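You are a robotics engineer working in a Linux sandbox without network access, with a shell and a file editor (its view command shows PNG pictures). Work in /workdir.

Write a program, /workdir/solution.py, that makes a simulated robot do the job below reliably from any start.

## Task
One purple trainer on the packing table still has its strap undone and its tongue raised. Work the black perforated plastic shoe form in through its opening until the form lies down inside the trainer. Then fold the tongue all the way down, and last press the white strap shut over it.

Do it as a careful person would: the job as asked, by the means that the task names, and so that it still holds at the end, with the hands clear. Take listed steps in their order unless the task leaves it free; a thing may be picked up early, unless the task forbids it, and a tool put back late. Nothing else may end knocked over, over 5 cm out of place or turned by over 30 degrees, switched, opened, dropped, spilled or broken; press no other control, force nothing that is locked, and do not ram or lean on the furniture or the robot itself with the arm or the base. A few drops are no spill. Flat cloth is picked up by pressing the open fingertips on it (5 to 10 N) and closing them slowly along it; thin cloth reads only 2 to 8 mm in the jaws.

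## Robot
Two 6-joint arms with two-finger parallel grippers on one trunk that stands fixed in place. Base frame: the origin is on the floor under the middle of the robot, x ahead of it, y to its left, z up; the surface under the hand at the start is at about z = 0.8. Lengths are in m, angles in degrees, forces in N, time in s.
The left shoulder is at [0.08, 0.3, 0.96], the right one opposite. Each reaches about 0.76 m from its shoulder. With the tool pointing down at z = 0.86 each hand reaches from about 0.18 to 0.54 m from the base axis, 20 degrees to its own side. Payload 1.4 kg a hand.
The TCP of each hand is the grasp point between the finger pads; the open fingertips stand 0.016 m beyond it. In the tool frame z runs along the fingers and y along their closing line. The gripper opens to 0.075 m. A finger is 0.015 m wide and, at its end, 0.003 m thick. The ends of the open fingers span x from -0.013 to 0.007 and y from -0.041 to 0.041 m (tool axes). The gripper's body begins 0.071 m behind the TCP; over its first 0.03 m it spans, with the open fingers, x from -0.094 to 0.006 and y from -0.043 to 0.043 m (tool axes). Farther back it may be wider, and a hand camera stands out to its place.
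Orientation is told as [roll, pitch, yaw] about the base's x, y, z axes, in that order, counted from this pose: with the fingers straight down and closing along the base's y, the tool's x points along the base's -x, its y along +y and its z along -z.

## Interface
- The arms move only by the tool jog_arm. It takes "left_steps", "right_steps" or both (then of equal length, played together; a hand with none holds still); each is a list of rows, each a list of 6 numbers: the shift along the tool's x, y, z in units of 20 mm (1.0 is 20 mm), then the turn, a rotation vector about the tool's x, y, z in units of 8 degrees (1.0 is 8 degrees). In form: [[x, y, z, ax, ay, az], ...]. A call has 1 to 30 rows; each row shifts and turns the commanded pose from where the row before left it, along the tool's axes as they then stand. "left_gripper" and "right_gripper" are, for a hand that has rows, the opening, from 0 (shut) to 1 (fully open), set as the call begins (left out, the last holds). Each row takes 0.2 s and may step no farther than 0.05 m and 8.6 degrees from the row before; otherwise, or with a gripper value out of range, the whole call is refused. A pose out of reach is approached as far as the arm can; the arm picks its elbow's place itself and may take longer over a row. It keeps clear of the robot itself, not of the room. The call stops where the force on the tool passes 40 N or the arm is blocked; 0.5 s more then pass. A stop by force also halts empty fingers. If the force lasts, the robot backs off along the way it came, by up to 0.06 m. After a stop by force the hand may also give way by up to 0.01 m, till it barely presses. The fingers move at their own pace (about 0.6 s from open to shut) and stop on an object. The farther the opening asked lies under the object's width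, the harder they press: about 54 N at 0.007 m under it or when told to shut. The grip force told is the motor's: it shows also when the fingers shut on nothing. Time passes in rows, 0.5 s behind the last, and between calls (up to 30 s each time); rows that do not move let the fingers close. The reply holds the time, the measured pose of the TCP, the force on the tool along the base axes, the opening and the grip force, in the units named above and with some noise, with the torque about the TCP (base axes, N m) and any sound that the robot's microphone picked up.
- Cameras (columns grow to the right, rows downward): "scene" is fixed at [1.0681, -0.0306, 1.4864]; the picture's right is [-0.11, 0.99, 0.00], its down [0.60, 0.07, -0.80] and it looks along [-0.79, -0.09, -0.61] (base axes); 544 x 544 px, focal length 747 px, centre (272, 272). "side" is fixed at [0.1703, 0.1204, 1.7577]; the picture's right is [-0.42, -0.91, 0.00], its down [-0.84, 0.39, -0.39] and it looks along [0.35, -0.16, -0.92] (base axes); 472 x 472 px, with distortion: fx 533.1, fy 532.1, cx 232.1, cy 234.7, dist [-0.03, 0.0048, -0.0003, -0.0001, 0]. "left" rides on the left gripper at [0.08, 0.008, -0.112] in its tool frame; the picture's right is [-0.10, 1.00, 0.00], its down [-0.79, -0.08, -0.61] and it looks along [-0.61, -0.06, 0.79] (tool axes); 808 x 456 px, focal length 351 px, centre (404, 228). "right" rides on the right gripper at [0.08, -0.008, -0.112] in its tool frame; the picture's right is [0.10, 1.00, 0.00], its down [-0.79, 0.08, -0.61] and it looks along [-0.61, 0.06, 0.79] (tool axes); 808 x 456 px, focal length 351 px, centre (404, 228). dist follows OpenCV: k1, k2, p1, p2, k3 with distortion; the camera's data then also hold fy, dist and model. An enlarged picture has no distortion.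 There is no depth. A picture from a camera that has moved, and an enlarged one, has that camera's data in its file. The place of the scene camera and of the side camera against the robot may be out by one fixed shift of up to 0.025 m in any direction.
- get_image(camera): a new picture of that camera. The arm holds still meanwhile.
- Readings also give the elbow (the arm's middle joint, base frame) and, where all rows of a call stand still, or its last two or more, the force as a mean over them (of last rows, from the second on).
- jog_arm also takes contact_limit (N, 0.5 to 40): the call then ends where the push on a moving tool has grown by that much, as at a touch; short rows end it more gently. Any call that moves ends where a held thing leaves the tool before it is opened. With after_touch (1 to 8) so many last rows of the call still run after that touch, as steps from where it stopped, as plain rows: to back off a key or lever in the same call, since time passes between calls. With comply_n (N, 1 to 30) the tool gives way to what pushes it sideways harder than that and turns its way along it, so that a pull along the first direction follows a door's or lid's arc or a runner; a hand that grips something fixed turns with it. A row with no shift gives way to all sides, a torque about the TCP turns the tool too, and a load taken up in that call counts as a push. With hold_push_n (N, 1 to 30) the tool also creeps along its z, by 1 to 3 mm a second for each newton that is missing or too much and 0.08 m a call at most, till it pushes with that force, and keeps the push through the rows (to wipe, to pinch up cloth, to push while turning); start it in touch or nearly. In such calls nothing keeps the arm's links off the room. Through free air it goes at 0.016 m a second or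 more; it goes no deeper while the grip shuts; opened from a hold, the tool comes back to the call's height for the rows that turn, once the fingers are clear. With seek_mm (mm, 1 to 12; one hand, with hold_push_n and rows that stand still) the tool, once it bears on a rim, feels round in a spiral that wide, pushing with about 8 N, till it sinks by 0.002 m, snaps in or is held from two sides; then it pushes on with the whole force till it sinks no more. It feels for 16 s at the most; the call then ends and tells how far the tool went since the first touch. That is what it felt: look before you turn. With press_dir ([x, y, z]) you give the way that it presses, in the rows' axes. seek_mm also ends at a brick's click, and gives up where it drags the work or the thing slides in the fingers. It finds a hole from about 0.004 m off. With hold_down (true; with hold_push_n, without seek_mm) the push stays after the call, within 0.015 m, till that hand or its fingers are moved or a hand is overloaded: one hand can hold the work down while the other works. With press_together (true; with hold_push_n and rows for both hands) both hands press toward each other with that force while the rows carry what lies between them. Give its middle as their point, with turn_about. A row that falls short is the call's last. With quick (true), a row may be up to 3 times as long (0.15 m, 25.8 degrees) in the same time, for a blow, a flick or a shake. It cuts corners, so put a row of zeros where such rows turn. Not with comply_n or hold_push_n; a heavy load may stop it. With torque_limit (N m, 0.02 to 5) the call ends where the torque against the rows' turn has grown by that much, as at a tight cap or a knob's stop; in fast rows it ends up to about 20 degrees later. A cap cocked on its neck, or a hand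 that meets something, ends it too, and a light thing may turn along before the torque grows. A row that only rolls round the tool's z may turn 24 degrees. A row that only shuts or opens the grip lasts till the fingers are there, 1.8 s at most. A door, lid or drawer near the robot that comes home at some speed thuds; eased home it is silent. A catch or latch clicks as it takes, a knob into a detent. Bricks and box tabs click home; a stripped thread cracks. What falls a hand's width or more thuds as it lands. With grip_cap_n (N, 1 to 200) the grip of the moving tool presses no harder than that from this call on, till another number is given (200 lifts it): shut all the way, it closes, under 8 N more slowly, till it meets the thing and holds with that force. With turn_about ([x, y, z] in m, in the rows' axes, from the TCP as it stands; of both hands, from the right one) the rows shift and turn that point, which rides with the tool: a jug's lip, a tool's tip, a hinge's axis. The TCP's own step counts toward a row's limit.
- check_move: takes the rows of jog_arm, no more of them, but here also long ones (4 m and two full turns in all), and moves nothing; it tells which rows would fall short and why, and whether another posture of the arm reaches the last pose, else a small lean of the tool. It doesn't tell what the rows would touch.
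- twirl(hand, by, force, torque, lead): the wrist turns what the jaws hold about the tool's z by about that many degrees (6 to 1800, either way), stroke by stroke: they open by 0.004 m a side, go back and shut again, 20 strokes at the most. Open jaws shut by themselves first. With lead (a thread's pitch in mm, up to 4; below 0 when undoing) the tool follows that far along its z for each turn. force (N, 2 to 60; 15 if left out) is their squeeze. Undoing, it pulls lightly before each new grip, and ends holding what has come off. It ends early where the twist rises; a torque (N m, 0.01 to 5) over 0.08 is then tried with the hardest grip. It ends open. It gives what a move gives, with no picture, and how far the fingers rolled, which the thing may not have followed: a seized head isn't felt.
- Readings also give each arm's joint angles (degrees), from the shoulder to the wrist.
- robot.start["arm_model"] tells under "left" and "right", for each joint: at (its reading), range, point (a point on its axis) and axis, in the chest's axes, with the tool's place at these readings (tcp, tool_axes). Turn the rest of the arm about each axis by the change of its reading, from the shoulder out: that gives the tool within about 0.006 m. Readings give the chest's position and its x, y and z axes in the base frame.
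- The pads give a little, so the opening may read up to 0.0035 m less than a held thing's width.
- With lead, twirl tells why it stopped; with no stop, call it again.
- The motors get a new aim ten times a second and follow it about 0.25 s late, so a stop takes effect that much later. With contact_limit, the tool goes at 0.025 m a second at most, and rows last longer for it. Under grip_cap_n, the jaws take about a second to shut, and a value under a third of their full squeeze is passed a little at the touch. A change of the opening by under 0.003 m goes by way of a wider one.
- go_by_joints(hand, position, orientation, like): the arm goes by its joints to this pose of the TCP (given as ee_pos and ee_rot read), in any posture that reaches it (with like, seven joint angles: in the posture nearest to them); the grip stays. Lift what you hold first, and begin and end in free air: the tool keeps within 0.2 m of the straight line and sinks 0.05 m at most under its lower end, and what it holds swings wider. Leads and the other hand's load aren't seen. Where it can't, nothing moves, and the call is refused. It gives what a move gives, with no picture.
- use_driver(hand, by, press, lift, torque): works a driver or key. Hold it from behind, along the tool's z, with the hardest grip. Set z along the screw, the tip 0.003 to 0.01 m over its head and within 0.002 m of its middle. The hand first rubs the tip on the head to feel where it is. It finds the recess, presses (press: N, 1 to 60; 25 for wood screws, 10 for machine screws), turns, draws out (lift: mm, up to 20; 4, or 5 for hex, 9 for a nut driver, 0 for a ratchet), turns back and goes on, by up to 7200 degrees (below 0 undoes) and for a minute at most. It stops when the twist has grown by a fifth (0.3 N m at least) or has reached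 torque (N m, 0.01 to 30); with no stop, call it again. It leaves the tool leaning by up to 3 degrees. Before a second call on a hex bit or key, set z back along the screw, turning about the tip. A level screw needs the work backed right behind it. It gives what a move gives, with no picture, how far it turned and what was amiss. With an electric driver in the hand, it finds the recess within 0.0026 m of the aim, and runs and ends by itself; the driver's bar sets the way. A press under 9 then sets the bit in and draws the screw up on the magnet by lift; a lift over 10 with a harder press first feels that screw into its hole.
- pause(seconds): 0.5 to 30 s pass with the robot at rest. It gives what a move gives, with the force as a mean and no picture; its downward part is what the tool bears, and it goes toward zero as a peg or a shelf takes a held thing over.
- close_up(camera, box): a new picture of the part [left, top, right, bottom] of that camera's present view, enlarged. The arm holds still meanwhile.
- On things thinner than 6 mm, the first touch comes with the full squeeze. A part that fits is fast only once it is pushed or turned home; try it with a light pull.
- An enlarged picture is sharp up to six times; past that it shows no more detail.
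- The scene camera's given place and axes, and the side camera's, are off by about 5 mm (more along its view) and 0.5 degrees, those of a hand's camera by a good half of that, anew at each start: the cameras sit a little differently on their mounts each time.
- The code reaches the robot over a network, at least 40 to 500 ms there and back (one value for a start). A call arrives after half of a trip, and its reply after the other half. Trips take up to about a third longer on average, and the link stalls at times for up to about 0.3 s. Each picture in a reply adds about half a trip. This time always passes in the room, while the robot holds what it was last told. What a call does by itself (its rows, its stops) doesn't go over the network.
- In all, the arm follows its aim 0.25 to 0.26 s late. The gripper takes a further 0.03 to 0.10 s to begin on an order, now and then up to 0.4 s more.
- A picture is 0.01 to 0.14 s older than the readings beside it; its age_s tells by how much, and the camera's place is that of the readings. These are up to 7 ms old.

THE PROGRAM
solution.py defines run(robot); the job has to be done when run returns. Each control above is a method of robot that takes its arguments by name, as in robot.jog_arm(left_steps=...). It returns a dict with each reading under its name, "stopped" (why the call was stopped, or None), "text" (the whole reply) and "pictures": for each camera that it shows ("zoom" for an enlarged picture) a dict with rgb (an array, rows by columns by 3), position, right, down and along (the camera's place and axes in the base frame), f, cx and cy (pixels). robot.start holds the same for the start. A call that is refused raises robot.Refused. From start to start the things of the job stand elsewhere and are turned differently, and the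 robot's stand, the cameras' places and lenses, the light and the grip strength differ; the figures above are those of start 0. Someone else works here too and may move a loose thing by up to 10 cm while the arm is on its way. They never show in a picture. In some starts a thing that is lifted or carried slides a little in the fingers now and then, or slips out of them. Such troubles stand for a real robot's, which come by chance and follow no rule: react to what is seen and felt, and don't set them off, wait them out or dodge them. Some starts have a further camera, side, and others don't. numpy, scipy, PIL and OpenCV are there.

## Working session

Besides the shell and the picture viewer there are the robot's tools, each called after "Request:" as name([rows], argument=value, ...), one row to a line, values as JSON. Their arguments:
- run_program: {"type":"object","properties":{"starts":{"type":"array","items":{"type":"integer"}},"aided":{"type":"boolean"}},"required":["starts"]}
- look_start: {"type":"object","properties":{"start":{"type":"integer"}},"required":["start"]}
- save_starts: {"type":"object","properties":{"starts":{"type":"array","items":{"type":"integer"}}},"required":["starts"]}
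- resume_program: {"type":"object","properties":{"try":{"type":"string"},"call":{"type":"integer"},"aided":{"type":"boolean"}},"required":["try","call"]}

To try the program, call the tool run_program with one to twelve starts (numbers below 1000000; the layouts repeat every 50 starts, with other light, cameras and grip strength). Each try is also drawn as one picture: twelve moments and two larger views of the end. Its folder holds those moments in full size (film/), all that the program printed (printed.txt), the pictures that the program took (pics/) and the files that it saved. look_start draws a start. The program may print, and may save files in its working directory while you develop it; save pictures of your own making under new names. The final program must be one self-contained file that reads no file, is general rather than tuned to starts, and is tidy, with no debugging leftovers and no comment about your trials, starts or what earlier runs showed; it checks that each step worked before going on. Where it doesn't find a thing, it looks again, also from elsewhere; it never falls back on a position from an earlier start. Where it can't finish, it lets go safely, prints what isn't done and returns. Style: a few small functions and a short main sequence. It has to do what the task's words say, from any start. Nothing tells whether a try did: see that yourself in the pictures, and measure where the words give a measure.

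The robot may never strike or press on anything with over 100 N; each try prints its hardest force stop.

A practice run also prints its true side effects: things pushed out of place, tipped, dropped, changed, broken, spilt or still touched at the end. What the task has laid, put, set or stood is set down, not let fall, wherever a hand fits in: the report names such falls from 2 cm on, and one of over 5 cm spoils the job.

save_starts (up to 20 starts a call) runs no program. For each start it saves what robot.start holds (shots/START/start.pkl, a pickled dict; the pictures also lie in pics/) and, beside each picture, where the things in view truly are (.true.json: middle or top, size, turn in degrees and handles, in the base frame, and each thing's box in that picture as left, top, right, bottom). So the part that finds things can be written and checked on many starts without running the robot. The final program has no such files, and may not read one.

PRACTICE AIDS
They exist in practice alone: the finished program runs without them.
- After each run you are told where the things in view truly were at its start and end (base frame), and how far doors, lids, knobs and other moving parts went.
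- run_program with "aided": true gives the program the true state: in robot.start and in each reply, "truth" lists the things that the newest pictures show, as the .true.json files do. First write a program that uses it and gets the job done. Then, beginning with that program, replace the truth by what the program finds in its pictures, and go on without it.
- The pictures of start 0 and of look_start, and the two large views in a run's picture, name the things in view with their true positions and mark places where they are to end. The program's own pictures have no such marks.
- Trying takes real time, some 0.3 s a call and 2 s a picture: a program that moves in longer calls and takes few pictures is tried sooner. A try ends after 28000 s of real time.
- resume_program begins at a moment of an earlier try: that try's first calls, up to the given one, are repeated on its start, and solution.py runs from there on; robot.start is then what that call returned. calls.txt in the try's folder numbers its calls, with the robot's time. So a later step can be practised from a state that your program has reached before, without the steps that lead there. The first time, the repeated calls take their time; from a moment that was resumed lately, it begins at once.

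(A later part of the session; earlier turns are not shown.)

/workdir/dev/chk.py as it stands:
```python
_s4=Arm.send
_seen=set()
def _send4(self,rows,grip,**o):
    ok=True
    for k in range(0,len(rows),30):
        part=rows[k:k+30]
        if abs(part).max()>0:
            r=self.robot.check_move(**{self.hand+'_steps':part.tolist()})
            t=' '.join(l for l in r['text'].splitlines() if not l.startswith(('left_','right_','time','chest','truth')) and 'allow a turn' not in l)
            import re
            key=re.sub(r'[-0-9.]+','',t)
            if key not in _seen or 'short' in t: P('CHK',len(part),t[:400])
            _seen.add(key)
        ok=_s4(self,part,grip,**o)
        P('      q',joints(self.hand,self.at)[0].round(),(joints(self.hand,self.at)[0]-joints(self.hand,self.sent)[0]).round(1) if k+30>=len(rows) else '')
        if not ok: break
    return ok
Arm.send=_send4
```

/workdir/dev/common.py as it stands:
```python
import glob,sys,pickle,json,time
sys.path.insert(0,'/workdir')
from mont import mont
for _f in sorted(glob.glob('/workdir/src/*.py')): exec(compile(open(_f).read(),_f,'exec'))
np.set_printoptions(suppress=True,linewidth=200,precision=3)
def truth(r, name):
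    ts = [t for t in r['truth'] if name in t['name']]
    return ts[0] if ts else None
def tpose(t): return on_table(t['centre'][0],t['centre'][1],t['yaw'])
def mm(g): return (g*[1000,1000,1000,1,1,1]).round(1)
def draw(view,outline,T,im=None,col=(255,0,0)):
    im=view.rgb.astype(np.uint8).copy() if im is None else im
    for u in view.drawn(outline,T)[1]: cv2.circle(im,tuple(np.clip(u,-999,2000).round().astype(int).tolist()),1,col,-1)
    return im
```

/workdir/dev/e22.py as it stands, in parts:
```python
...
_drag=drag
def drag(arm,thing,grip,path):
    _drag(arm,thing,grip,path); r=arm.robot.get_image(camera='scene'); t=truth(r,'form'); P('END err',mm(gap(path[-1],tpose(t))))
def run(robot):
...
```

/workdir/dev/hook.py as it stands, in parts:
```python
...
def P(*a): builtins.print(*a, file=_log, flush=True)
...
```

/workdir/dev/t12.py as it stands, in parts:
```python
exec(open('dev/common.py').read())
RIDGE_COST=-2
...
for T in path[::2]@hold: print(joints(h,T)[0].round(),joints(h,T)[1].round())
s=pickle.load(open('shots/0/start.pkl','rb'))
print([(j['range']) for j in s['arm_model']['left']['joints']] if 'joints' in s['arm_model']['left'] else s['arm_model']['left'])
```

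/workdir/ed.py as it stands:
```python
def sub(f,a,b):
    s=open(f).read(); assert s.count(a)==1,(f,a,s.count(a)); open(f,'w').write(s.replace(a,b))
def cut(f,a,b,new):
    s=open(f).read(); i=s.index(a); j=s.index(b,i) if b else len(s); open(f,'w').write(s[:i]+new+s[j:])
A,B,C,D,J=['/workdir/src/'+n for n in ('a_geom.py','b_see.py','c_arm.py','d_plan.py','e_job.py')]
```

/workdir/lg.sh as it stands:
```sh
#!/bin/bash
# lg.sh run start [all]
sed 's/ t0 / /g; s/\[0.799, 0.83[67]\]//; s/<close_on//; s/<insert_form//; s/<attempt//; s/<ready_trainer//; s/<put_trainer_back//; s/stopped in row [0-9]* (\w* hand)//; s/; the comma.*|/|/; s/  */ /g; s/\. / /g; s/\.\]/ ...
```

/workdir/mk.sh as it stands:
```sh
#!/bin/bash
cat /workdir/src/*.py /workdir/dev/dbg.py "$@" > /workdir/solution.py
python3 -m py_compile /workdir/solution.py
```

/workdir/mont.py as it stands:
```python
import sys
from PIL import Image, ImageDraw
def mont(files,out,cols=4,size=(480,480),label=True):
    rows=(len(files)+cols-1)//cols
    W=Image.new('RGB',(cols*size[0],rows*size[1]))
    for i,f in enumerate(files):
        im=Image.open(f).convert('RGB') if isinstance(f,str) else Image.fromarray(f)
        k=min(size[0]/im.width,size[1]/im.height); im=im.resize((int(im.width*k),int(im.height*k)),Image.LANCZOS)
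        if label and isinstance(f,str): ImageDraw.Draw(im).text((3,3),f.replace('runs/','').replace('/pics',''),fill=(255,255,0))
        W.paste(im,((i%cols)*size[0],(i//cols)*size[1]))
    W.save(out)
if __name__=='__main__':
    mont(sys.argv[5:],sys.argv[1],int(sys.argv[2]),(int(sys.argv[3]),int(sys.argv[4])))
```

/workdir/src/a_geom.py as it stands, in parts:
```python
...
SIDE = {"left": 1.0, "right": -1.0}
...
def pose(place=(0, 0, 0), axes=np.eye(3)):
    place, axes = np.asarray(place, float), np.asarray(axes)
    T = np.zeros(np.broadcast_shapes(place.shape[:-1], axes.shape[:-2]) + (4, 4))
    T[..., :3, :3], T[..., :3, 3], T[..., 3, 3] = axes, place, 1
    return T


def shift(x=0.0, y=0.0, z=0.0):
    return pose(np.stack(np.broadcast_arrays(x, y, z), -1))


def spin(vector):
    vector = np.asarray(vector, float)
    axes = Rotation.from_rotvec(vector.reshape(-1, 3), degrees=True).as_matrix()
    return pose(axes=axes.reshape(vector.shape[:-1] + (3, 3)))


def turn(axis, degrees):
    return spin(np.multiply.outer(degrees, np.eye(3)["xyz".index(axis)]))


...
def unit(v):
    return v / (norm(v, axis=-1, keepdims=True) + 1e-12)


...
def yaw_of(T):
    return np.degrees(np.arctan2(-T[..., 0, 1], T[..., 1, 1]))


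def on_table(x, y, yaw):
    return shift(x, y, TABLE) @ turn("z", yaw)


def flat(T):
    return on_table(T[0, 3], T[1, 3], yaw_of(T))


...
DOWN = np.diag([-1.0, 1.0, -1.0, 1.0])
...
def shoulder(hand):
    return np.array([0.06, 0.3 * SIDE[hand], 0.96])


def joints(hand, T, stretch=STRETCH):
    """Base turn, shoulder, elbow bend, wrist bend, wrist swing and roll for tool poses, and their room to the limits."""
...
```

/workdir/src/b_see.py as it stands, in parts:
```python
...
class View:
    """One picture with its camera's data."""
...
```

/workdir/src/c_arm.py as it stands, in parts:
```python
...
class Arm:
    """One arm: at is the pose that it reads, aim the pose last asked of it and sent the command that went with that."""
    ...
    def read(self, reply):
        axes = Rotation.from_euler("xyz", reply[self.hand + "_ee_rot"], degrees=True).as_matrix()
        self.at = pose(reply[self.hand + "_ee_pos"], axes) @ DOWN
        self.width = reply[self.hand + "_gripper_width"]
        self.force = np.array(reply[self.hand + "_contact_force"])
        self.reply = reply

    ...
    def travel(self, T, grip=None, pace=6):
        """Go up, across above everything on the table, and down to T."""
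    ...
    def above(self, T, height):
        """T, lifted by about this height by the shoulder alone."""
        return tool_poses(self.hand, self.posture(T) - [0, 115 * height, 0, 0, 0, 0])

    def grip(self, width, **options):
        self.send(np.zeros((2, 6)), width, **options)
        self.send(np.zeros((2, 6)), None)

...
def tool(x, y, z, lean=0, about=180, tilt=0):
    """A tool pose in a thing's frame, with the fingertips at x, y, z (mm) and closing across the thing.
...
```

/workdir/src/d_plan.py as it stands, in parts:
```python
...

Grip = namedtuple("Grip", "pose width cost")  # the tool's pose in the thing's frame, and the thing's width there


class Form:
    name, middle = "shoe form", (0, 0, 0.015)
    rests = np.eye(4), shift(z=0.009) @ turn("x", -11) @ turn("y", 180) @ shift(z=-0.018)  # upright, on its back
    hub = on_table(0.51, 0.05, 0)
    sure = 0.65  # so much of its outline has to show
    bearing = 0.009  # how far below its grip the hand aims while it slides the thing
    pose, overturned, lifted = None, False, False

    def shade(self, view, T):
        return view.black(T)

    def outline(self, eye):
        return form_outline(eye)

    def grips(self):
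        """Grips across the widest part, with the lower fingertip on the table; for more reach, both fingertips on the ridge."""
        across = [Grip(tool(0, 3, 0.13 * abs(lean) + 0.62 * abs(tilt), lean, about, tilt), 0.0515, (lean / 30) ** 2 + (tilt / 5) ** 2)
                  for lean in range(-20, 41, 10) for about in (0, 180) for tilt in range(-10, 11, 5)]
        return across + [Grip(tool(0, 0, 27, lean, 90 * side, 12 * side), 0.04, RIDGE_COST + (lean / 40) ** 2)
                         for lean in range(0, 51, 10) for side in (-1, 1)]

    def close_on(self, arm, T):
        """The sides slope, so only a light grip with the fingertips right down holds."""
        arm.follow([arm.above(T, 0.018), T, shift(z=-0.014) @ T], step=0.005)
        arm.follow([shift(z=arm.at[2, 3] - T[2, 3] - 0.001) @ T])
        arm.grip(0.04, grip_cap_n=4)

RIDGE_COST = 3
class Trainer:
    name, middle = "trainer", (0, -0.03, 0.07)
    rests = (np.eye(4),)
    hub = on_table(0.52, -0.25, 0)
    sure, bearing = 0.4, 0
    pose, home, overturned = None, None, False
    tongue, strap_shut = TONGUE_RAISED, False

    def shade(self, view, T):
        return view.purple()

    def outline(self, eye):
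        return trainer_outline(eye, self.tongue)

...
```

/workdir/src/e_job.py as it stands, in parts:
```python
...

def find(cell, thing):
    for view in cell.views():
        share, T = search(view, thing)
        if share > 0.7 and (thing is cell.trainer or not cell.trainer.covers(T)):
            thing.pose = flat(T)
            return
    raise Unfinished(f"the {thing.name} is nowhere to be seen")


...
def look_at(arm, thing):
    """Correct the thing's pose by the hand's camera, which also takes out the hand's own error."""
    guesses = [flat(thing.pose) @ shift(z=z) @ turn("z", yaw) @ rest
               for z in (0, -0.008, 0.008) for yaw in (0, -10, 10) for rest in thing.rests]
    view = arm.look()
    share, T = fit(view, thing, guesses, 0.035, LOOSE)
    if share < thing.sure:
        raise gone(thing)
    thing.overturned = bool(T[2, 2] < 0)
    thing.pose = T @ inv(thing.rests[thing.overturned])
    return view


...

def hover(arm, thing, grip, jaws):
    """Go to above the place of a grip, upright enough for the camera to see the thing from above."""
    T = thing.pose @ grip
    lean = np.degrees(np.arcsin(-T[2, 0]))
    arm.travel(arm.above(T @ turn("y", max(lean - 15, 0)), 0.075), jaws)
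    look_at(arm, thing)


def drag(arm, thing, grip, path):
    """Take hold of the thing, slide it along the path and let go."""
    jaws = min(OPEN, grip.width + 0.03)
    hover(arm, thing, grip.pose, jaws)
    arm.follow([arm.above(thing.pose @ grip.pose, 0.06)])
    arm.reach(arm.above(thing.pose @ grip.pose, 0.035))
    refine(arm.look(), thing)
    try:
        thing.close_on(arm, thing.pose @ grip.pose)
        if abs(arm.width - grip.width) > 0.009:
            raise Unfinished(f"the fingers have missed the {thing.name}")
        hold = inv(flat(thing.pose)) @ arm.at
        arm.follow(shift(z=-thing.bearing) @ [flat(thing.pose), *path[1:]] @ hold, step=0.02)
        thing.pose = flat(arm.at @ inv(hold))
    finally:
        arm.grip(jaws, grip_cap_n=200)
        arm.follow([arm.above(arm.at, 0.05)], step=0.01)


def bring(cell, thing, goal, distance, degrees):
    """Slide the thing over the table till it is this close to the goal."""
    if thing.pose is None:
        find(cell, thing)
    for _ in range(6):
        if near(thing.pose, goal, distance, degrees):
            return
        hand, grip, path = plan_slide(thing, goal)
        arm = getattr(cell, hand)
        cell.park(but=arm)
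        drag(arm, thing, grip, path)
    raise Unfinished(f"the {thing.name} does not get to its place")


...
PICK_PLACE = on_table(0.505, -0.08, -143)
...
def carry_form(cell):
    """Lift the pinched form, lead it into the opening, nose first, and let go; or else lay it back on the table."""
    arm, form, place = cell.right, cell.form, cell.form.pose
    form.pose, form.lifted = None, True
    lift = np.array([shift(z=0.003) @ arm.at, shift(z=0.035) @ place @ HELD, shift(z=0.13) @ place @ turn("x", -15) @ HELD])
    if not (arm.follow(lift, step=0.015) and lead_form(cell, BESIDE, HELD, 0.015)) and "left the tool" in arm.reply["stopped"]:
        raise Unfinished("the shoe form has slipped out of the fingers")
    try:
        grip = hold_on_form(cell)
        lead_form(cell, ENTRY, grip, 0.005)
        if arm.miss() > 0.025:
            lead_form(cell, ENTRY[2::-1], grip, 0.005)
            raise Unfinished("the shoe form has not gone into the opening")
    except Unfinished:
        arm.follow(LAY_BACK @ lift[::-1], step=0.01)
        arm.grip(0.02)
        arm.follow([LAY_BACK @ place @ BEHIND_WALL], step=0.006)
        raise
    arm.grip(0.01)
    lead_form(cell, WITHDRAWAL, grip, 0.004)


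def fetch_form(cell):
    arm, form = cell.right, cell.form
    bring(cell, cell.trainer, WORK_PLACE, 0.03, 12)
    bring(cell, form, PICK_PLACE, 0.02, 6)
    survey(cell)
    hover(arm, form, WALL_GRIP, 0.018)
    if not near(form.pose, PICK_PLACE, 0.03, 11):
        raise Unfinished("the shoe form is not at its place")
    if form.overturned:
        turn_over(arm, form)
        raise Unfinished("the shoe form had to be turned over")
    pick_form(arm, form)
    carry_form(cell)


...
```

Request:
run_program(starts=[57], aided=true)

```text
start 57: the program ran to its end; ended at 41 s after 15 calls; force stops 0; side effects: none; picture: runs/049_start57/film.png
truly, at the start (base frame, m): small shoe form middle [0.605, 0.075, 0.818], turned -166.0 degrees; small purple right trainer middle [0.452, -0.105, 0.852], turned 12.0 degrees; shoe tongue middle [0.446, -0.072, 0.903], turned to 75.0 degrees (shut 0.0, open 75.0); hook-and-loop strap middle [0.393, -0.115, 0.882], turned to 88.0 degrees (shut 0.0, open 88.0); inner side of the collar middle [0.432, -0.144, 0.871], turned to -0.0 degrees (shut 0.0, open 28.0); strap end middle [0.373, -0.118, 0.936], turned to 70.4 degrees (shut 0.0, open 70.0); outer side of the collar middle [0.487, -0.131, 0.871], turned to -0.0 degrees (shut 0.0, open 28.0); check card middle [0.73, 0.19, 0.8], turned -88.0 degrees; outer side of the collar middle [0.765, -0.379, 0.871], turned to -0.0 degrees (shut 0.0, open 28.0); inner side of the collar middle [0.77, -0.435, 0.871], turned to -0.0 degrees (shut 0.0, open 28.0); crepe rubber block middle [0.71, 0.06, 0.81], turned -78.0 degrees; strap end middle [0.802, -0.373, 0.869], turned to -0.0 degrees (shut 0.0, open 70.0); shoe tongue middle [0.797, -0.405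, 0.879], turned to -0.0 degrees (shut 0.0, open 75.0); small purple left trainer middle [0.801, -0.405, 0.852], turned -86.0 degrees; hook-and-loop strap middle [0.805, -0.422, 0.883], turned to -0.0 degrees (shut 0.0, open 88.0); top drawer middle [0.662, 0.58, 0.661], slid to 0.0 (shut 0.0, open 0.415)
truly, at the end (base frame, m): small shoe form middle [0.605, 0.075, 0.818], turned -166.0 degrees; small purple right trainer middle [0.452, -0.105, 0.852], turned 12.0 degrees; shoe tongue middle [0.446, -0.072, 0.903], turned to 75.0 degrees (shut 0.0, open 75.0); hook-and-loop strap middle [0.393, -0.115, 0.882], turned to 88.0 degrees (shut 0.0, open 88.0); strap end middle [0.373, -0.118, 0.936], turned to 70.4 degrees (shut 0.0, open 70.0); inner side of the collar middle [0.432, -0.144, 0.871], turned to -0.0 degrees (shut 0.0, open 28.0); outer side of the collar middle [0.487, -0.131, 0.871], turned to -0.0 degrees (shut 0.0, open 28.0)
truly, parts that move: shoe tongue turns from 0 (shut) to 75 (open) degrees: 75 at the start, 75 to 75 on the way, 75 at the end; hook-and-loop strap turns from 0 (shut) to 88 (open) degrees: 88 at the start, 88 to 88 on the way, 88 at the end; inner side of the collar turns from 0 (shut) to 28 (open) degrees: -0 at the start, -0 to -0 on the way, -0 at the end; strap end turns from 0 (shut) to 70 (open) degrees: 70.4 at the start, 70.4 to 70.4 on the way, 70.4 at the end; outer side of the collar turns from 0 (shut) to 28 (open) degrees: -0 at the start, -0 to -0 on the way, -0 at the end; outer side of the collar turns from 0 (shut) to 28 (open) degrees: -0 at the start, -0 to -0 on the way, -0 at the end; inner side of the collar turns from 0 (shut) to 28 (open) degrees: -0 at the start, -0 to -0 on the way, -0 at the end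; strap end turns from 0 (shut) to 70 (open) degrees: -0 at the start, -0 to -0 on the way, -0 at the end
the shoe form is not where it was
```

```bash
cd /workdir && ./lg.sh 049 57 | grep -v '_send4' | cut -c1-430 | head -70
```

```text
CHK 24 every row is in reach
 q [40 -19 95 79 -0 -0] [-0.2 0.2 -0.8 0.3 -0.2 -0.6]
 q [-40 -18 95 78 0 -0] [0.4 0.5 -0.6 -0.1 -0.1 0 ]
 see trainer .97 [-10.1 4.3 0 -0.1 -0 -0 ]
 see form .92 [-18.3 4.9 26.3 46.7 -172.7 -17.3]
plan left w .04 cost -1 to [.51 .05] 59.0
 q [-9 32 44 73 15 29] 
 q [-27 56 24 70 20 41] [-0 -0.9 0.3 -0.1 -0.2 0 ]
 see form .62 [19.2 -15.4 13.9 -2.3 -0.3 7 ]
!! the form is not where it was
 q [18 6 71 76 7 13] 
 q [40 -19 95 78 0 0] [-0.4 0.2 -0.3 0.1 0.5 0.3]
```

```bash
cd /workdir && python3 mont.py m.png 2 700 400 runs/049_start57/d03*.png runs/047_start57/d03*.png
```

```text
(no output)
```

View /workdir/m.png

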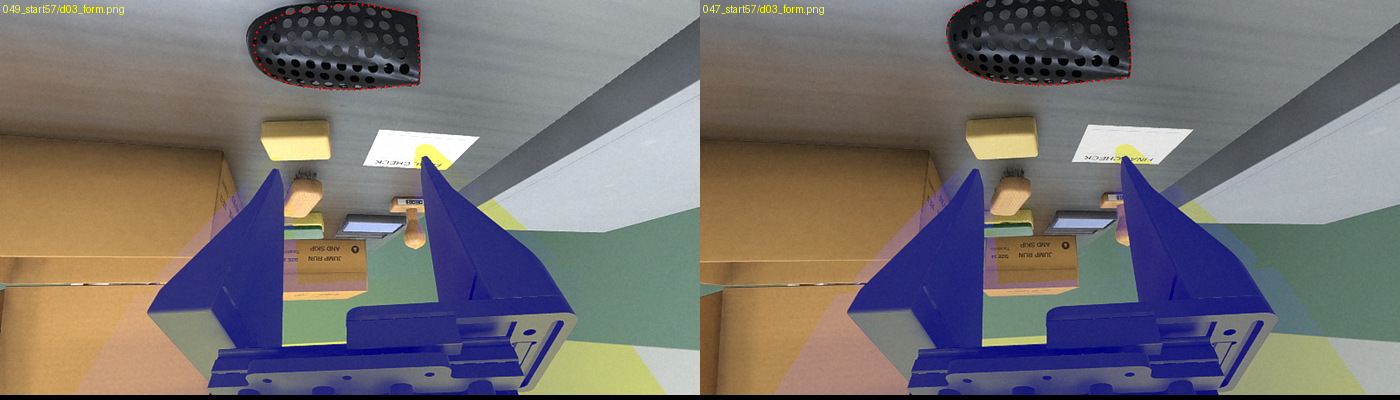

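```bash
cd /workdir && cat > e_.py <<'EOF'
from ed import *
sub(J,"for z in (0, -0.008, 0.008) for","for z in (0, -0.009, 0.009, -0.018, 0.018) for")
cut(J,"def hover(","def drag(",'''def hover(arm, thing, grip, jaws):
    """Go to above the place of a grip, or short of it, upright enough for the camera to see the thing from above."""
    T = thing.pose @ grip
    lean = np.degrees(np.arcsin(-T[2, 0]))
    T = T @ turn("y", max(lean - 15, 0))
    short = 0.0007 * max(-joints(arm.hand, T)[1], 0)
    arm.travel(arm.above(pose(short * unit(shoulder(arm.hand) - T[:3, 3])) @ T, 0.075), jaws)
    look_at(arm, thing)


''')
sub(D,'''Grip = namedtuple("Grip", "pose width cost")  # the tool's pose in the thing's frame, and the thing's width there
''','''# The tool's pose in the thing's frame, the thing's width there, how bad the grip is, and how far below it the hand aims.
Grip = namedtuple("Grip", "pose width cost bearing", defaults=[0])
''')
sub(D,"    bearing = 0.009  # how far below its grip the hand aims while it slides the thing\n","")
sub(D,"    sure, bearing = 0.4, 0\n","    sure = 0.4\n")
sub(D,"RIDGE_COST = 3\n","\n")
cut(D,"        across = [Grip","    def close_on",'''        across = [Grip(tool(0, 3, 0.13 * abs(lean) + 0.62 * abs(tilt), lean, about, tilt), 0.0515,
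                       (lean / 30) ** 2 + (tilt / 5) ** 2, 0.005)
                  for lean in range(-20, 41, 10) for about in (0, 180) for tilt in range(-10, 11, 5)]
        return across + [Grip(tool(0, 0, 27, lean, 90 * side, 12 * side), 0.04, 9 + (lean / 40) ** 2, 0.028)
                         for lean in range(0, 51, 10) for side in (-1, 1)]

''')
sub(J,"-thing.bearing","-grip.bearing")
sub(J,'''def find(cell, thing):
    for view''','''def find(cell, thing):
    if thing.pose is not None:
        return
    for view''')
sub(J,'''    if thing.pose is None:
        find(cell, thing)
''','''    find(cell, thing)
''')
sub(J,'''    bring(cell, form, PICK_PLACE, 0.02, 6)
''','''    find(cell, form)
    bring(cell, form, shift(x=min(0.5 - form.pose[0, 3], 0)) @ flat(form.pose), 0.075, 30)  # from far out, straight in first
    bring(cell, form, PICK_PLACE, 0.02, 6)
''')
EOF
python3 e_.py; cat > dev/e23.py <<'EOF'
_ps=plan_slide
def plan_slide(t,g,*a):
    r=_ps(t,g,*a); P('plan',r[0],'w',r[1].width,'cost %.1f'%r[1].cost,'to',r[2][-1][:2,3],yaw_of(r[2][-1]).round()); return r
EOF
cat dev/e23.py >> dev/hook.py; sed -i "/P('      q'/d" dev/chk.py;  ./mk.sh dev/chk.py dev/hook.py
```

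```text
(no output)
```

Request:
run_program(starts=[57,60,54,64], aided=true)

```text
start 57: the program crashed; ended at 13 s after 5 calls; force stops 0; side effects: none; picture: runs/050_start57/film.png
truly, at the start (base frame, m): small shoe form middle [0.605, 0.075, 0.818], turned -166.0 degrees; small purple right trainer middle [0.452, -0.105, 0.852], turned 12.0 degrees; shoe tongue middle [0.446, -0.072, 0.903], turned to 75.0 degrees (shut 0.0, open 75.0); hook-and-loop strap middle [0.393, -0.115, 0.882], turned to 88.0 degrees (shut 0.0, open 88.0); inner side of the collar middle [0.432, -0.144, 0.871], turned to -0.0 degrees (shut 0.0, open 28.0); strap end middle [0.373, -0.118, 0.936], turned to 70.4 degrees (shut 0.0, open 70.0); outer side of the collar middle [0.487, -0.131, 0.871], turned to -0.0 degrees (shut 0.0, open 28.0); check card middle [0.73, 0.19, 0.8], turned -88.0 degrees; outer side of the collar middle [0.765, -0.379, 0.871], turned to -0.0 degrees (shut 0.0, open 28.0); inner side of the collar middle [0.77, -0.435, 0.871], turned to -0.0 degrees (shut 0.0, open 28.0); crepe rubber block middle [0.71, 0.06, 0.81], turned -78.0 degrees; strap end middle [0.802, -0.373, 0.869], turned to -0.0 degrees (shut 0.0, open 70.0); shoe tongue middle [0.797, -0.405, 0.879], turned to -0.0 degrees (shut 0.0, open 75.0); small purple left trainer middle [0.801, -0.405, 0.852], turned -86.0 degrees; hook-and-loop strap middle [0.805, -0.422, 0.883], turned to -0.0 degrees (shut 0.0, open 88.0); top drawer middle [0.662, 0.58, 0.661], slid to 0.0 (shut 0.0, open 0.415)
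truly, at the end (base frame, m): small shoe form middle [0.605, 0.075, 0.818], turned -166.0 degrees; small purple right trainer middle [0.452, -0.105, 0.852], turned 12.0 degrees; shoe tongue middle [0.446, -0.072, 0.903], turned to 75.0 degrees (shut 0.0, open 75.0); hook-and-loop strap middle [0.393, -0.115, 0.882], turned to 88.0 degrees (shut 0.0, open 88.0); strap end middle [0.373, -0.118, 0.936], turned to 70.4 degrees (shut 0.0, open 70.0); inner side of the collar middle [0.432, -0.144, 0.871], turned to -0.0 degrees (shut 0.0, open 28.0); outer side of the collar middle [0.487, -0.131, 0.871], turned to -0.0 degrees (shut 0.0, open 28.0)
truly, parts that move: shoe tongue turns from 0 (shut) to 75 (open) degrees: 75 at the start, 75 to 75 on the way, 75 at the end; hook-and-loop strap turns from 0 (shut) to 88 (open) degrees: 88 at the start, 88 to 88 on the way, 88 at the end; inner side of the collar turns from 0 (shut) to 28 (open) degrees: -0 at the start, -0 to -0 on the way, -0 at the end; strap end turns from 0 (shut) to 70 (open) degrees: 70.4 at the start, 70.4 to 70.4 on the way, 70.4 at the end; outer side of the collar turns from 0 (shut) to 28 (open) degrees: -0 at the start, -0 to -0 on the way, -0 at the end; outer side of the collar turns from 0 (shut) to 28 (open) degrees: -0 at the start, -0 to -0 on the way, -0 at the end; inner side of the collar turns from 0 (shut) to 28 (open) degrees: -0 at the start, -0 to -0 on the way, -0 at the end; strap end turns from 0 (shut) to 70 (open) degrees: -0 at the start, -0 to -0 on the way, -0 at the end
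Traceback (most recent call last):
  File "solution.py", line 881, in run
    while steps and attempt(steps[0], cell):
                    ~~~~~~~^^^^^^^^^^^^^^^^
  File "solution.py", line 869, in attempt
    step(cell)
    ~~~~^^^^^^
  File "solution.py", line 835, in insert_form
    fetch_form(cell)
    ~~~~~~~~~~^^^^^^
  File "solution.py", line 818, in fetch_form
    bring(cell, cell.trainer, WORK_PLACE, 0.03, 12)
    ~~~~~^^^^^^^^^^^^^^^^^^^^^^^^^^^^^^^^^^^^^^^^^^
  File "solution.py", line 694, in bring
    hand, grip, path = plan_slide(thing, goal)
                       ~~~~~~~~~~^^^^^^^^^^^^^
  File "solution.py", line 1013, in plan_slide
    r=_ps(t,g,*a); P('plan',r[0],'w',r[1].width,'cost %.1f'%r[1].cost,'to',r[2][-1][:2,3],yaw_of(r[2][-1]).round()); return r
  File "solution.py", line 577, in plan_slide
    poses, _, costs = map(np.array, zip(*grips))
    ^^^^^^^^^^^^^^^
ValueError: too many values to unpack (expected 3)

start 60: the program crashed; ended at 12 s after 5 calls; force stops 0; side effects: none; picture: runs/050_start60/film.png
truly, at the start (base frame, m): small shoe form middle [0.514, 0.036, 0.818], turned 97.0 degrees; small purple right trainer middle [0.543, -0.149, 0.852], turned -11.0 degrees; shoe tongue middle [0.551, -0.117, 0.903], turned to 75.0 degrees (shut 0.0, open 75.0); hook-and-loop strap middle [0.485, -0.135, 0.882], turned to 88.0 degrees (shut 0.0, open 88.0); inner side of the collar middle [0.51, -0.177, 0.871], turned to -0.0 degrees (shut 0.0, open 28.0); strap end middle [0.466, -0.13, 0.936], turned to 70.4 degrees (shut 0.0, open 70.0); outer side of the collar middle [0.565, -0.187, 0.871], turned to -0.0 degrees (shut 0.0, open 28.0); check card middle [0.73, 0.19, 0.8], turned -88.0 degrees; outer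 side of the collar middle [0.765, -0.379, 0.871], turned to -0.0 degrees (shut 0.0, open 28.0); inner side of the collar middle [0.77, -0.435, 0.871], turned to -0.0 degrees (shut 0.0, open 28.0); crepe rubber block middle [0.71, 0.06, 0.81], turned -78.0 degrees; strap end middle [0.802, -0.373, 0.869], turned to -0.0 degrees (shut 0.0, open 70.0); shoe tongue middle [0.797, -0.405, 0.879], turned to -0.0 degrees (shut 0.0, open 75.0); small purple left trainer middle [0.801, -0.405, 0.852], turned -86.0 degrees; hook-and-loop strap middle [0.805, -0.422, 0.883], turned to -0.0 degrees (shut 0.0, open 88.0); top drawer middle [0.662, 0.58, 0.661], slid to 0.0 (shut 0.0, open 0.415)
truly, at the end (base frame, m): small shoe form middle [0.514, 0.036, 0.818], turned 97.0 degrees; small purple right trainer middle [0.543, -0.149, 0.852], turned -11.0 degrees; shoe tongue middle [0.551, -0.117, 0.903], turned to 75.0 degrees (shut 0.0, open 75.0); hook-and-loop strap middle [0.485, -0.135, 0.882], turned to 88.0 degrees (shut 0.0, open 88.0); strap end middle [0.466, -0.13, 0.936], turned to 70.4 degrees (shut 0.0, open 70.0); inner side of the collar middle [0.51, -0.177, 0.871], turned to -0.0 degrees (shut 0.0, open 28.0)
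truly, parts that move: shoe tongue turns from 0 (shut) to 75 (open) degrees: 75 at the start, 75 to 75 on the way, 75 at the end; hook-and-loop strap turns from 0 (shut) to 88 (open) degrees: 88 at the start, 88 to 88 on the way, 88 at the end; inner side of the collar turns from 0 (shut) to 28 (open) degrees: -0 at the start, -0 to -0 on the way, -0 at the end; strap end turns from 0 (shut) to 70 (open) degrees: 70.4 at the start, 70.4 to 70.4 on the way, 70.4 at the end; outer side of the collar turns from 0 (shut) to 28 (open) degrees: -0 at the start, -0 to -0 on the way, -0 at the end; outer side of the collar turns from 0 (shut) to 28 (open) degrees: -0 at the start, -0 to -0 on the way, -0 at the end; inner side of the collar turns from 0 (shut) to 28 (open) degrees: -0 at the start, -0 to -0 on the way, -0 at the end; strap end turns from 0 (shut) to 70 (open) degrees: -0 at the start, -0 to -0 on the way, -0 at the end
Traceback (most recent call last):
  File "solution.py", line 881, in run
    while steps and attempt(steps[0], cell):
                    ~~~~~~~^^^^^^^^^^^^^^^^
  File "solution.py", line 869, in attempt
    step(cell)
    ~~~~^^^^^^
  File "solution.py", line 835, in insert_form
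    fetch_form(cell)
    ~~~~~~~~~~^^^^^^
  File "solution.py", line 818, in fetch_form
    bring(cell, cell.trainer, WORK_PLACE, 0.03, 12)
    ~~~~~^^^^^^^^^^^^^^^^^^^^^^^^^^^^^^^^^^^^^^^^^^
  File "solution.py", line 694, in bring
    hand, grip, path = plan_slide(thing, goal)
                       ~~~~~~~~~~^^^^^^^^^^^^^
  File "solution.py", line 1013, in plan_slide
    r=_ps(t,g,*a); P('plan',r[0],'w',r[1].width,'cost %.1f'%r[1].cost,'to',r[2][-1][:2,3],yaw_of(r[2][-1]).round()); return r
  File "solution.py", line 577, in plan_slide
    poses, _, costs = map(np.array, zip(*grips))
    ^^^^^^^^^^^^^^^
ValueError: too many values to unpack (expected 3)

start 54: the program crashed; ended at 12 s after 5 calls; force stops 0; side effects: none; picture: runs/050_start54/film.png
truly, at the start (base frame, m): small shoe form middle [0.606, 0.163, 0.818], turned 63.0 degrees; small purple right trainer middle [0.644, -0.12, 0.852], turned 89.0 degrees; shoe tongue middle [0.611, -0.118, 0.903], turned to 75.0 degrees (shut 0.0, open 75.0); hook-and-loop strap middle [0.64, -0.179, 0.882], turned to 88.0 degrees (shut 0.0, open 88.0); strap end middle [0.639, -0.2, 0.936], turned to 70.4 degrees (shut 0.0, open 70.0); inner side of the collar middle [0.677, -0.148, 0.871], turned to -0.0 degrees (shut 0.0, open 28.0); outer side of the collar middle [0.678, -0.092, 0.871], turned to -0.0 degrees (shut 0.0, open 28.0); check card middle [0.78, 0.14, 0.8], turned -88.0 degrees; outer side of the collar middle [0.815, -0.429, 0.871], turned to -0.0 degrees (shut 0.0, open 28.0)
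truly, at the end (base frame, m): small shoe form middle [0.606, 0.163, 0.818], turned 63.0 degrees; small purple right trainer middle [0.644, -0.12, 0.852], turned 89.0 degrees; shoe tongue middle [0.611, -0.118, 0.903], turned to 75.0 degrees (shut 0.0, open 75.0); hook-and-loop strap middle [0.64, -0.179, 0.882], turned to 88.0 degrees (shut 0.0, open 88.0)
truly, parts that move: shoe tongue turns from 0 (shut) to 75 (open) degrees: 75 at the start, 75 to 75 on the way, 75 at the end; hook-and-loop strap turns from 0 (shut) to 88 (open) degrees: 88 at the start, 88 to 88 on the way, 88 at the end; strap end turns from 0 (shut) to 70 (open) degrees: 70.4 at the start, 70.4 to 70.4 on the way, 70.4 at the end; inner side of the collar turns from 0 (shut) to 28 (open) degrees: -0 at the start, -0 to -0 on the way, -0 at the end; outer side of the collar turns from 0 (shut) to 28 (open) degrees: -0 at the start, -0 to -0 on the way, -0 at the end; outer side of the collar turns from 0 (shut) to 28 (open) degrees: -0 at the start, -0 to -0 on the way, -0 at the end
Traceback (most recent call last):
  File "solution.py", line 881, in run
    while steps and attempt(steps[0], cell):
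                    ~~~~~~~^^^^^^^^^^^^^^^^
  File "solution.py", line 869, in attempt
    step(cell)
    ~~~~^^^^^^
  File "solution.py", line 835, in insert_form
    fetch_form(cell)
    ~~~~~~~~~~^^^^^^
  File "solution.py", line 818, in fetch_form
    bring(cell, cell.trainer, WORK_PLACE, 0.03, 12)
    ~~~~~^^^^^^^^^^^^^^^^^^^^^^^^^^^^^^^^^^^^^^^^^^
  File "solution.py", line 694, in bring
    hand, grip, path = plan_slide(thing, goal)
                       ~~~~~~~~~~^^^^^^^^^^^^^
  File "solution.py", line 1013, in plan_slide
    r=_ps(t,g,*a); P('plan',r[0],'w',r[1].width,'cost %.1f'%r[1].cost,'to',r[2][-1][:2,3],yaw_of(r[2][-1]).round()); return r
  File "solution.py", line 577, in plan_slide
    poses, _, costs = map(np.array, zip(*grips))
    ^^^^^^^^^^^^^^^
ValueError: too many values to unpack (expected 3)

start 64: the program crashed; ended at 12 s after 5 calls; force stops 0; side effects: none; picture: runs/050_start64/film.png
truly, at the start (base frame, m): small shoe form middle [0.605, 0.258, 0.818], turned -6.0 degrees; small purple right trainer middle [0.516, -0.039, 0.852], turned 118.0 degrees; shoe tongue middle [0.487, -0.054, 0.903], turned to 75.0 degrees (shut 0.0, open 75.0); hook-and-loop strap middle [0.542, -0.093, 0.882], turned to 88.0 degrees (shut 0.0, open 88.0); strap end middle [0.552, -0.111, 0.936], turned to 70.4 degrees (shut 0.0, open 70.0); inner side of the collar middle [0.559, -0.047, 0.871], turned to -0.0 degrees (shut 0.0, open 28.0); outer side of the collar middle [0.532, 0.002, 0.871], turned to -0.0 degrees (shut 0.0, open 28.0); check card middle [0.73, 0.24, 0.8], turned -88.0 degrees; outer side of the collar middle [0.765, -0.329, 0.871], turned to -0.0 degrees (shut 0.0, open 28.0); crepe rubber block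 middle [0.71, 0.11, 0.81], turned -78.0 degrees; inner side of the collar middle [0.77, -0.385, 0.871], turned to -0.0 degrees (shut 0.0, open 28.0); shoe tongue middle [0.797, -0.355, 0.879], turned to -0.0 degrees (shut 0.0, open 75.0); strap end middle [0.802, -0.323, 0.869], turned to -0.0 degrees (shut 0.0, open 70.0); small purple left trainer middle [0.801, -0.355, 0.852], turned -86.0 degrees; hook-and-loop strap middle [0.805, -0.372, 0.883], turned to -0.0 degrees (shut 0.0, open 88.0)
truly, at the end (base frame, m): small shoe form middle [0.605, 0.258, 0.818], turned -6.0 degrees; small purple right trainer middle [0.516, -0.039, 0.852], turned 118.0 degrees; shoe tongue middle [0.487, -0.054, 0.903], turned to 75.0 degrees (shut 0.0, open 75.0); hook-and-loop strap middle [0.542, -0.093, 0.882], turned to 88.0 degrees (shut 0.0, open 88.0)
truly, parts that move: shoe tongue turns from 0 (shut) to 75 (open) degrees: 75 at the start, 75 to 75 on the way, 75 at the end; hook-and-loop strap turns from 0 (shut) to 88 (open) degrees: 88 at the start, 88 to 88 on the way, 88 at the end; strap end turns from 0 (shut) to 70 (open) degrees: 70.4 at the start, 70.4 to 70.4 on the way, 70.4 at the end; inner side of the collar turns from 0 (shut) to 28 (open) degrees: -0 at the start, -0 to -0 on the way, -0 at the end; outer side of the collar turns from 0 (shut) to 28 (open) degrees: -0 at the start, -0 to -0 on the way, -0 at the end; outer side of the collar turns from 0 (shut) to 28 (open) degrees: -0 at the start, -0 to -0 on the way, -0 at the end; inner side of the collar turns from 0 (shut) to 28 (open) degrees: -0 at the start, -0 to -0 on the way, -0 at the end; shoe tongue turns from 0 (shut) to 75 (open) degrees: -0 at the start, -0 to -0 on the way, -0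 at the end
Traceback (most recent call last):
  File "solution.py", line 881, in run
    while steps and attempt(steps[0], cell):
                    ~~~~~~~^^^^^^^^^^^^^^^^
  File "solution.py", line 869, in attempt
    step(cell)
    ~~~~^^^^^^
  File "solution.py", line 835, in insert_form
    fetch_form(cell)
    ~~~~~~~~~~^^^^^^
  File "solution.py", line 818, in fetch_form
    bring(cell, cell.trainer, WORK_PLACE, 0.03, 12)
    ~~~~~^^^^^^^^^^^^^^^^^^^^^^^^^^^^^^^^^^^^^^^^^^
  File "solution.py", line 694, in bring
    hand, grip, path = plan_slide(thing, goal)
                       ~~~~~~~~~~^^^^^^^^^^^^^
  File "solution.py", line 1013, in plan_slide
    r=_ps(t,g,*a); P('plan',r[0],'w',r[1].width,'cost %.1f'%r[1].cost,'to',r[2][-1][:2,3],yaw_of(r[2][-1]).round()); return r
  File "solution.py", line 577, in plan_slide
    poses, _, costs = map(np.array, zip(*grips))
    ^^^^^^^^^^^^^^^
ValueError: too many values to unpack (expected 3)
```

```bash
cd /workdir && cat > e_.py <<'EOF'
from ed import *
sub(D,"poses, _, costs = map(np.array, zip(*grips))","poses, _, costs, _ = map(np.array, zip(*grips))")
EOF
python3 e_.py; cat > dev/smoke.py <<'EOF'
exec(open('dev/common.py').read())
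import random, collections
S=pickle.load(open('shots/0/start.pkl','rb'))
class Mock:
    class Refused(Exception): pass
    def __init__(s):
        s.start=S; s.T={h:Arm(s,h).at for h in SIDE}; s.cam={h:Arm(s,h).camera for h in SIDE}; s.w={h:.075 for h in SIDE}
    def rep(s,stop=None):
        r=dict(S); r['stopped']=stop
        for h in SIDE:
            r[h+'_ee_pos']=s.T[h][:3,3]+(random.random()<PF)*.03; r[h+'_ee_rot']=Rotation.from_matrix((s.T[h]@DOWN)[:3,:3]).as_euler('xyz',degrees=True); r[h+'_gripper_width']=s.w[h]
        return r
    def jog_arm(s,**k):
        json.dumps(k)
        for h in SIDE:
            for row in k.get(h+'_steps',[]):
                assert norm(row[:3])*.02<=.05 and norm(row[3:])*8<=8.6
                s.T[h]=s.T[h]@pose(np.array(row[:3])*.02)@spin(np.array(row[3:])*8)
            if h+'_gripper' in k: w=k[h+'_gripper']*.075; s.w[h]=.046 if abs(w-.04)<1e-4 else max(w,.003)
        return s.rep(random.choice(['left the tool','force']) if random.random()<PF/6 else None)
    def go_by_joints(s,**k): json.dumps(k); return s.rep()
    def get_image(s,camera):
        p=dict(S['pictures'][camera])
        if camera in SIDE:
            C=s.T[camera]@s.cam[camera]; p.update(position=C[:3,3],right=C[:3,0],down=C[:3,1],along=C[:3,2])
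        return {'pictures':{camera:p}}
def fit(view,thing,guesses,*a): return (.9 if random.random()>PF else .1), guesses[1 if len(guesses)>1 and len(thing.rests)>1 and random.random()<2*PF else 0]
def search(view,thing): return .9,on_table(random.uniform(.45,.64),random.uniform(-.28,-.05) if thing.name=='trainer' else random.uniform(0,.25),random.uniform(-180,180))
View.colour=lambda s,T: random.choice(['black','white','purple'])
_g=Trainer.collar_pinches; _c={}
Trainer.collar_pinches=lambda s: list(_c.get((s.tongue,s.strap_shut)) or _c.setdefault((s.tongue,s.strap_shut),_g(s)))
said=collections.Counter(); _p=print
def print(*a): said[' '.join(a).split(': ')[-1]]+=1
for k in range(int(sys.argv[1])):
    random.seed(k); PF=.12 if k else 0; run(Mock())
_p(dict(said))
EOF
time python3 dev/smoke.py 6 && ./mk.sh dev/chk.py dev/hook.py
```

```text
{'the strap is not shut': 4, 'the fingers have missed the trainer': 16, 'put_trainer_back': 2, 'the shoe form is not where it was': 16, 'the arm was stopped on its way': 6, 'the tongue is not down': 4, 'the trainer is not where it was': 13, 'a finger came down on the trainer': 5, 'the shoe form had to be turned over': 5, 'the shoe form does not lie in the trainer': 4, 'press_strap': 1, 'the shoe form has slipped out of the fingers': 1, 'insert_form, fold_tongue, press_strap': 2}
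real	0m22.453s
user	0m20.615s
sys	0m0.224s
```

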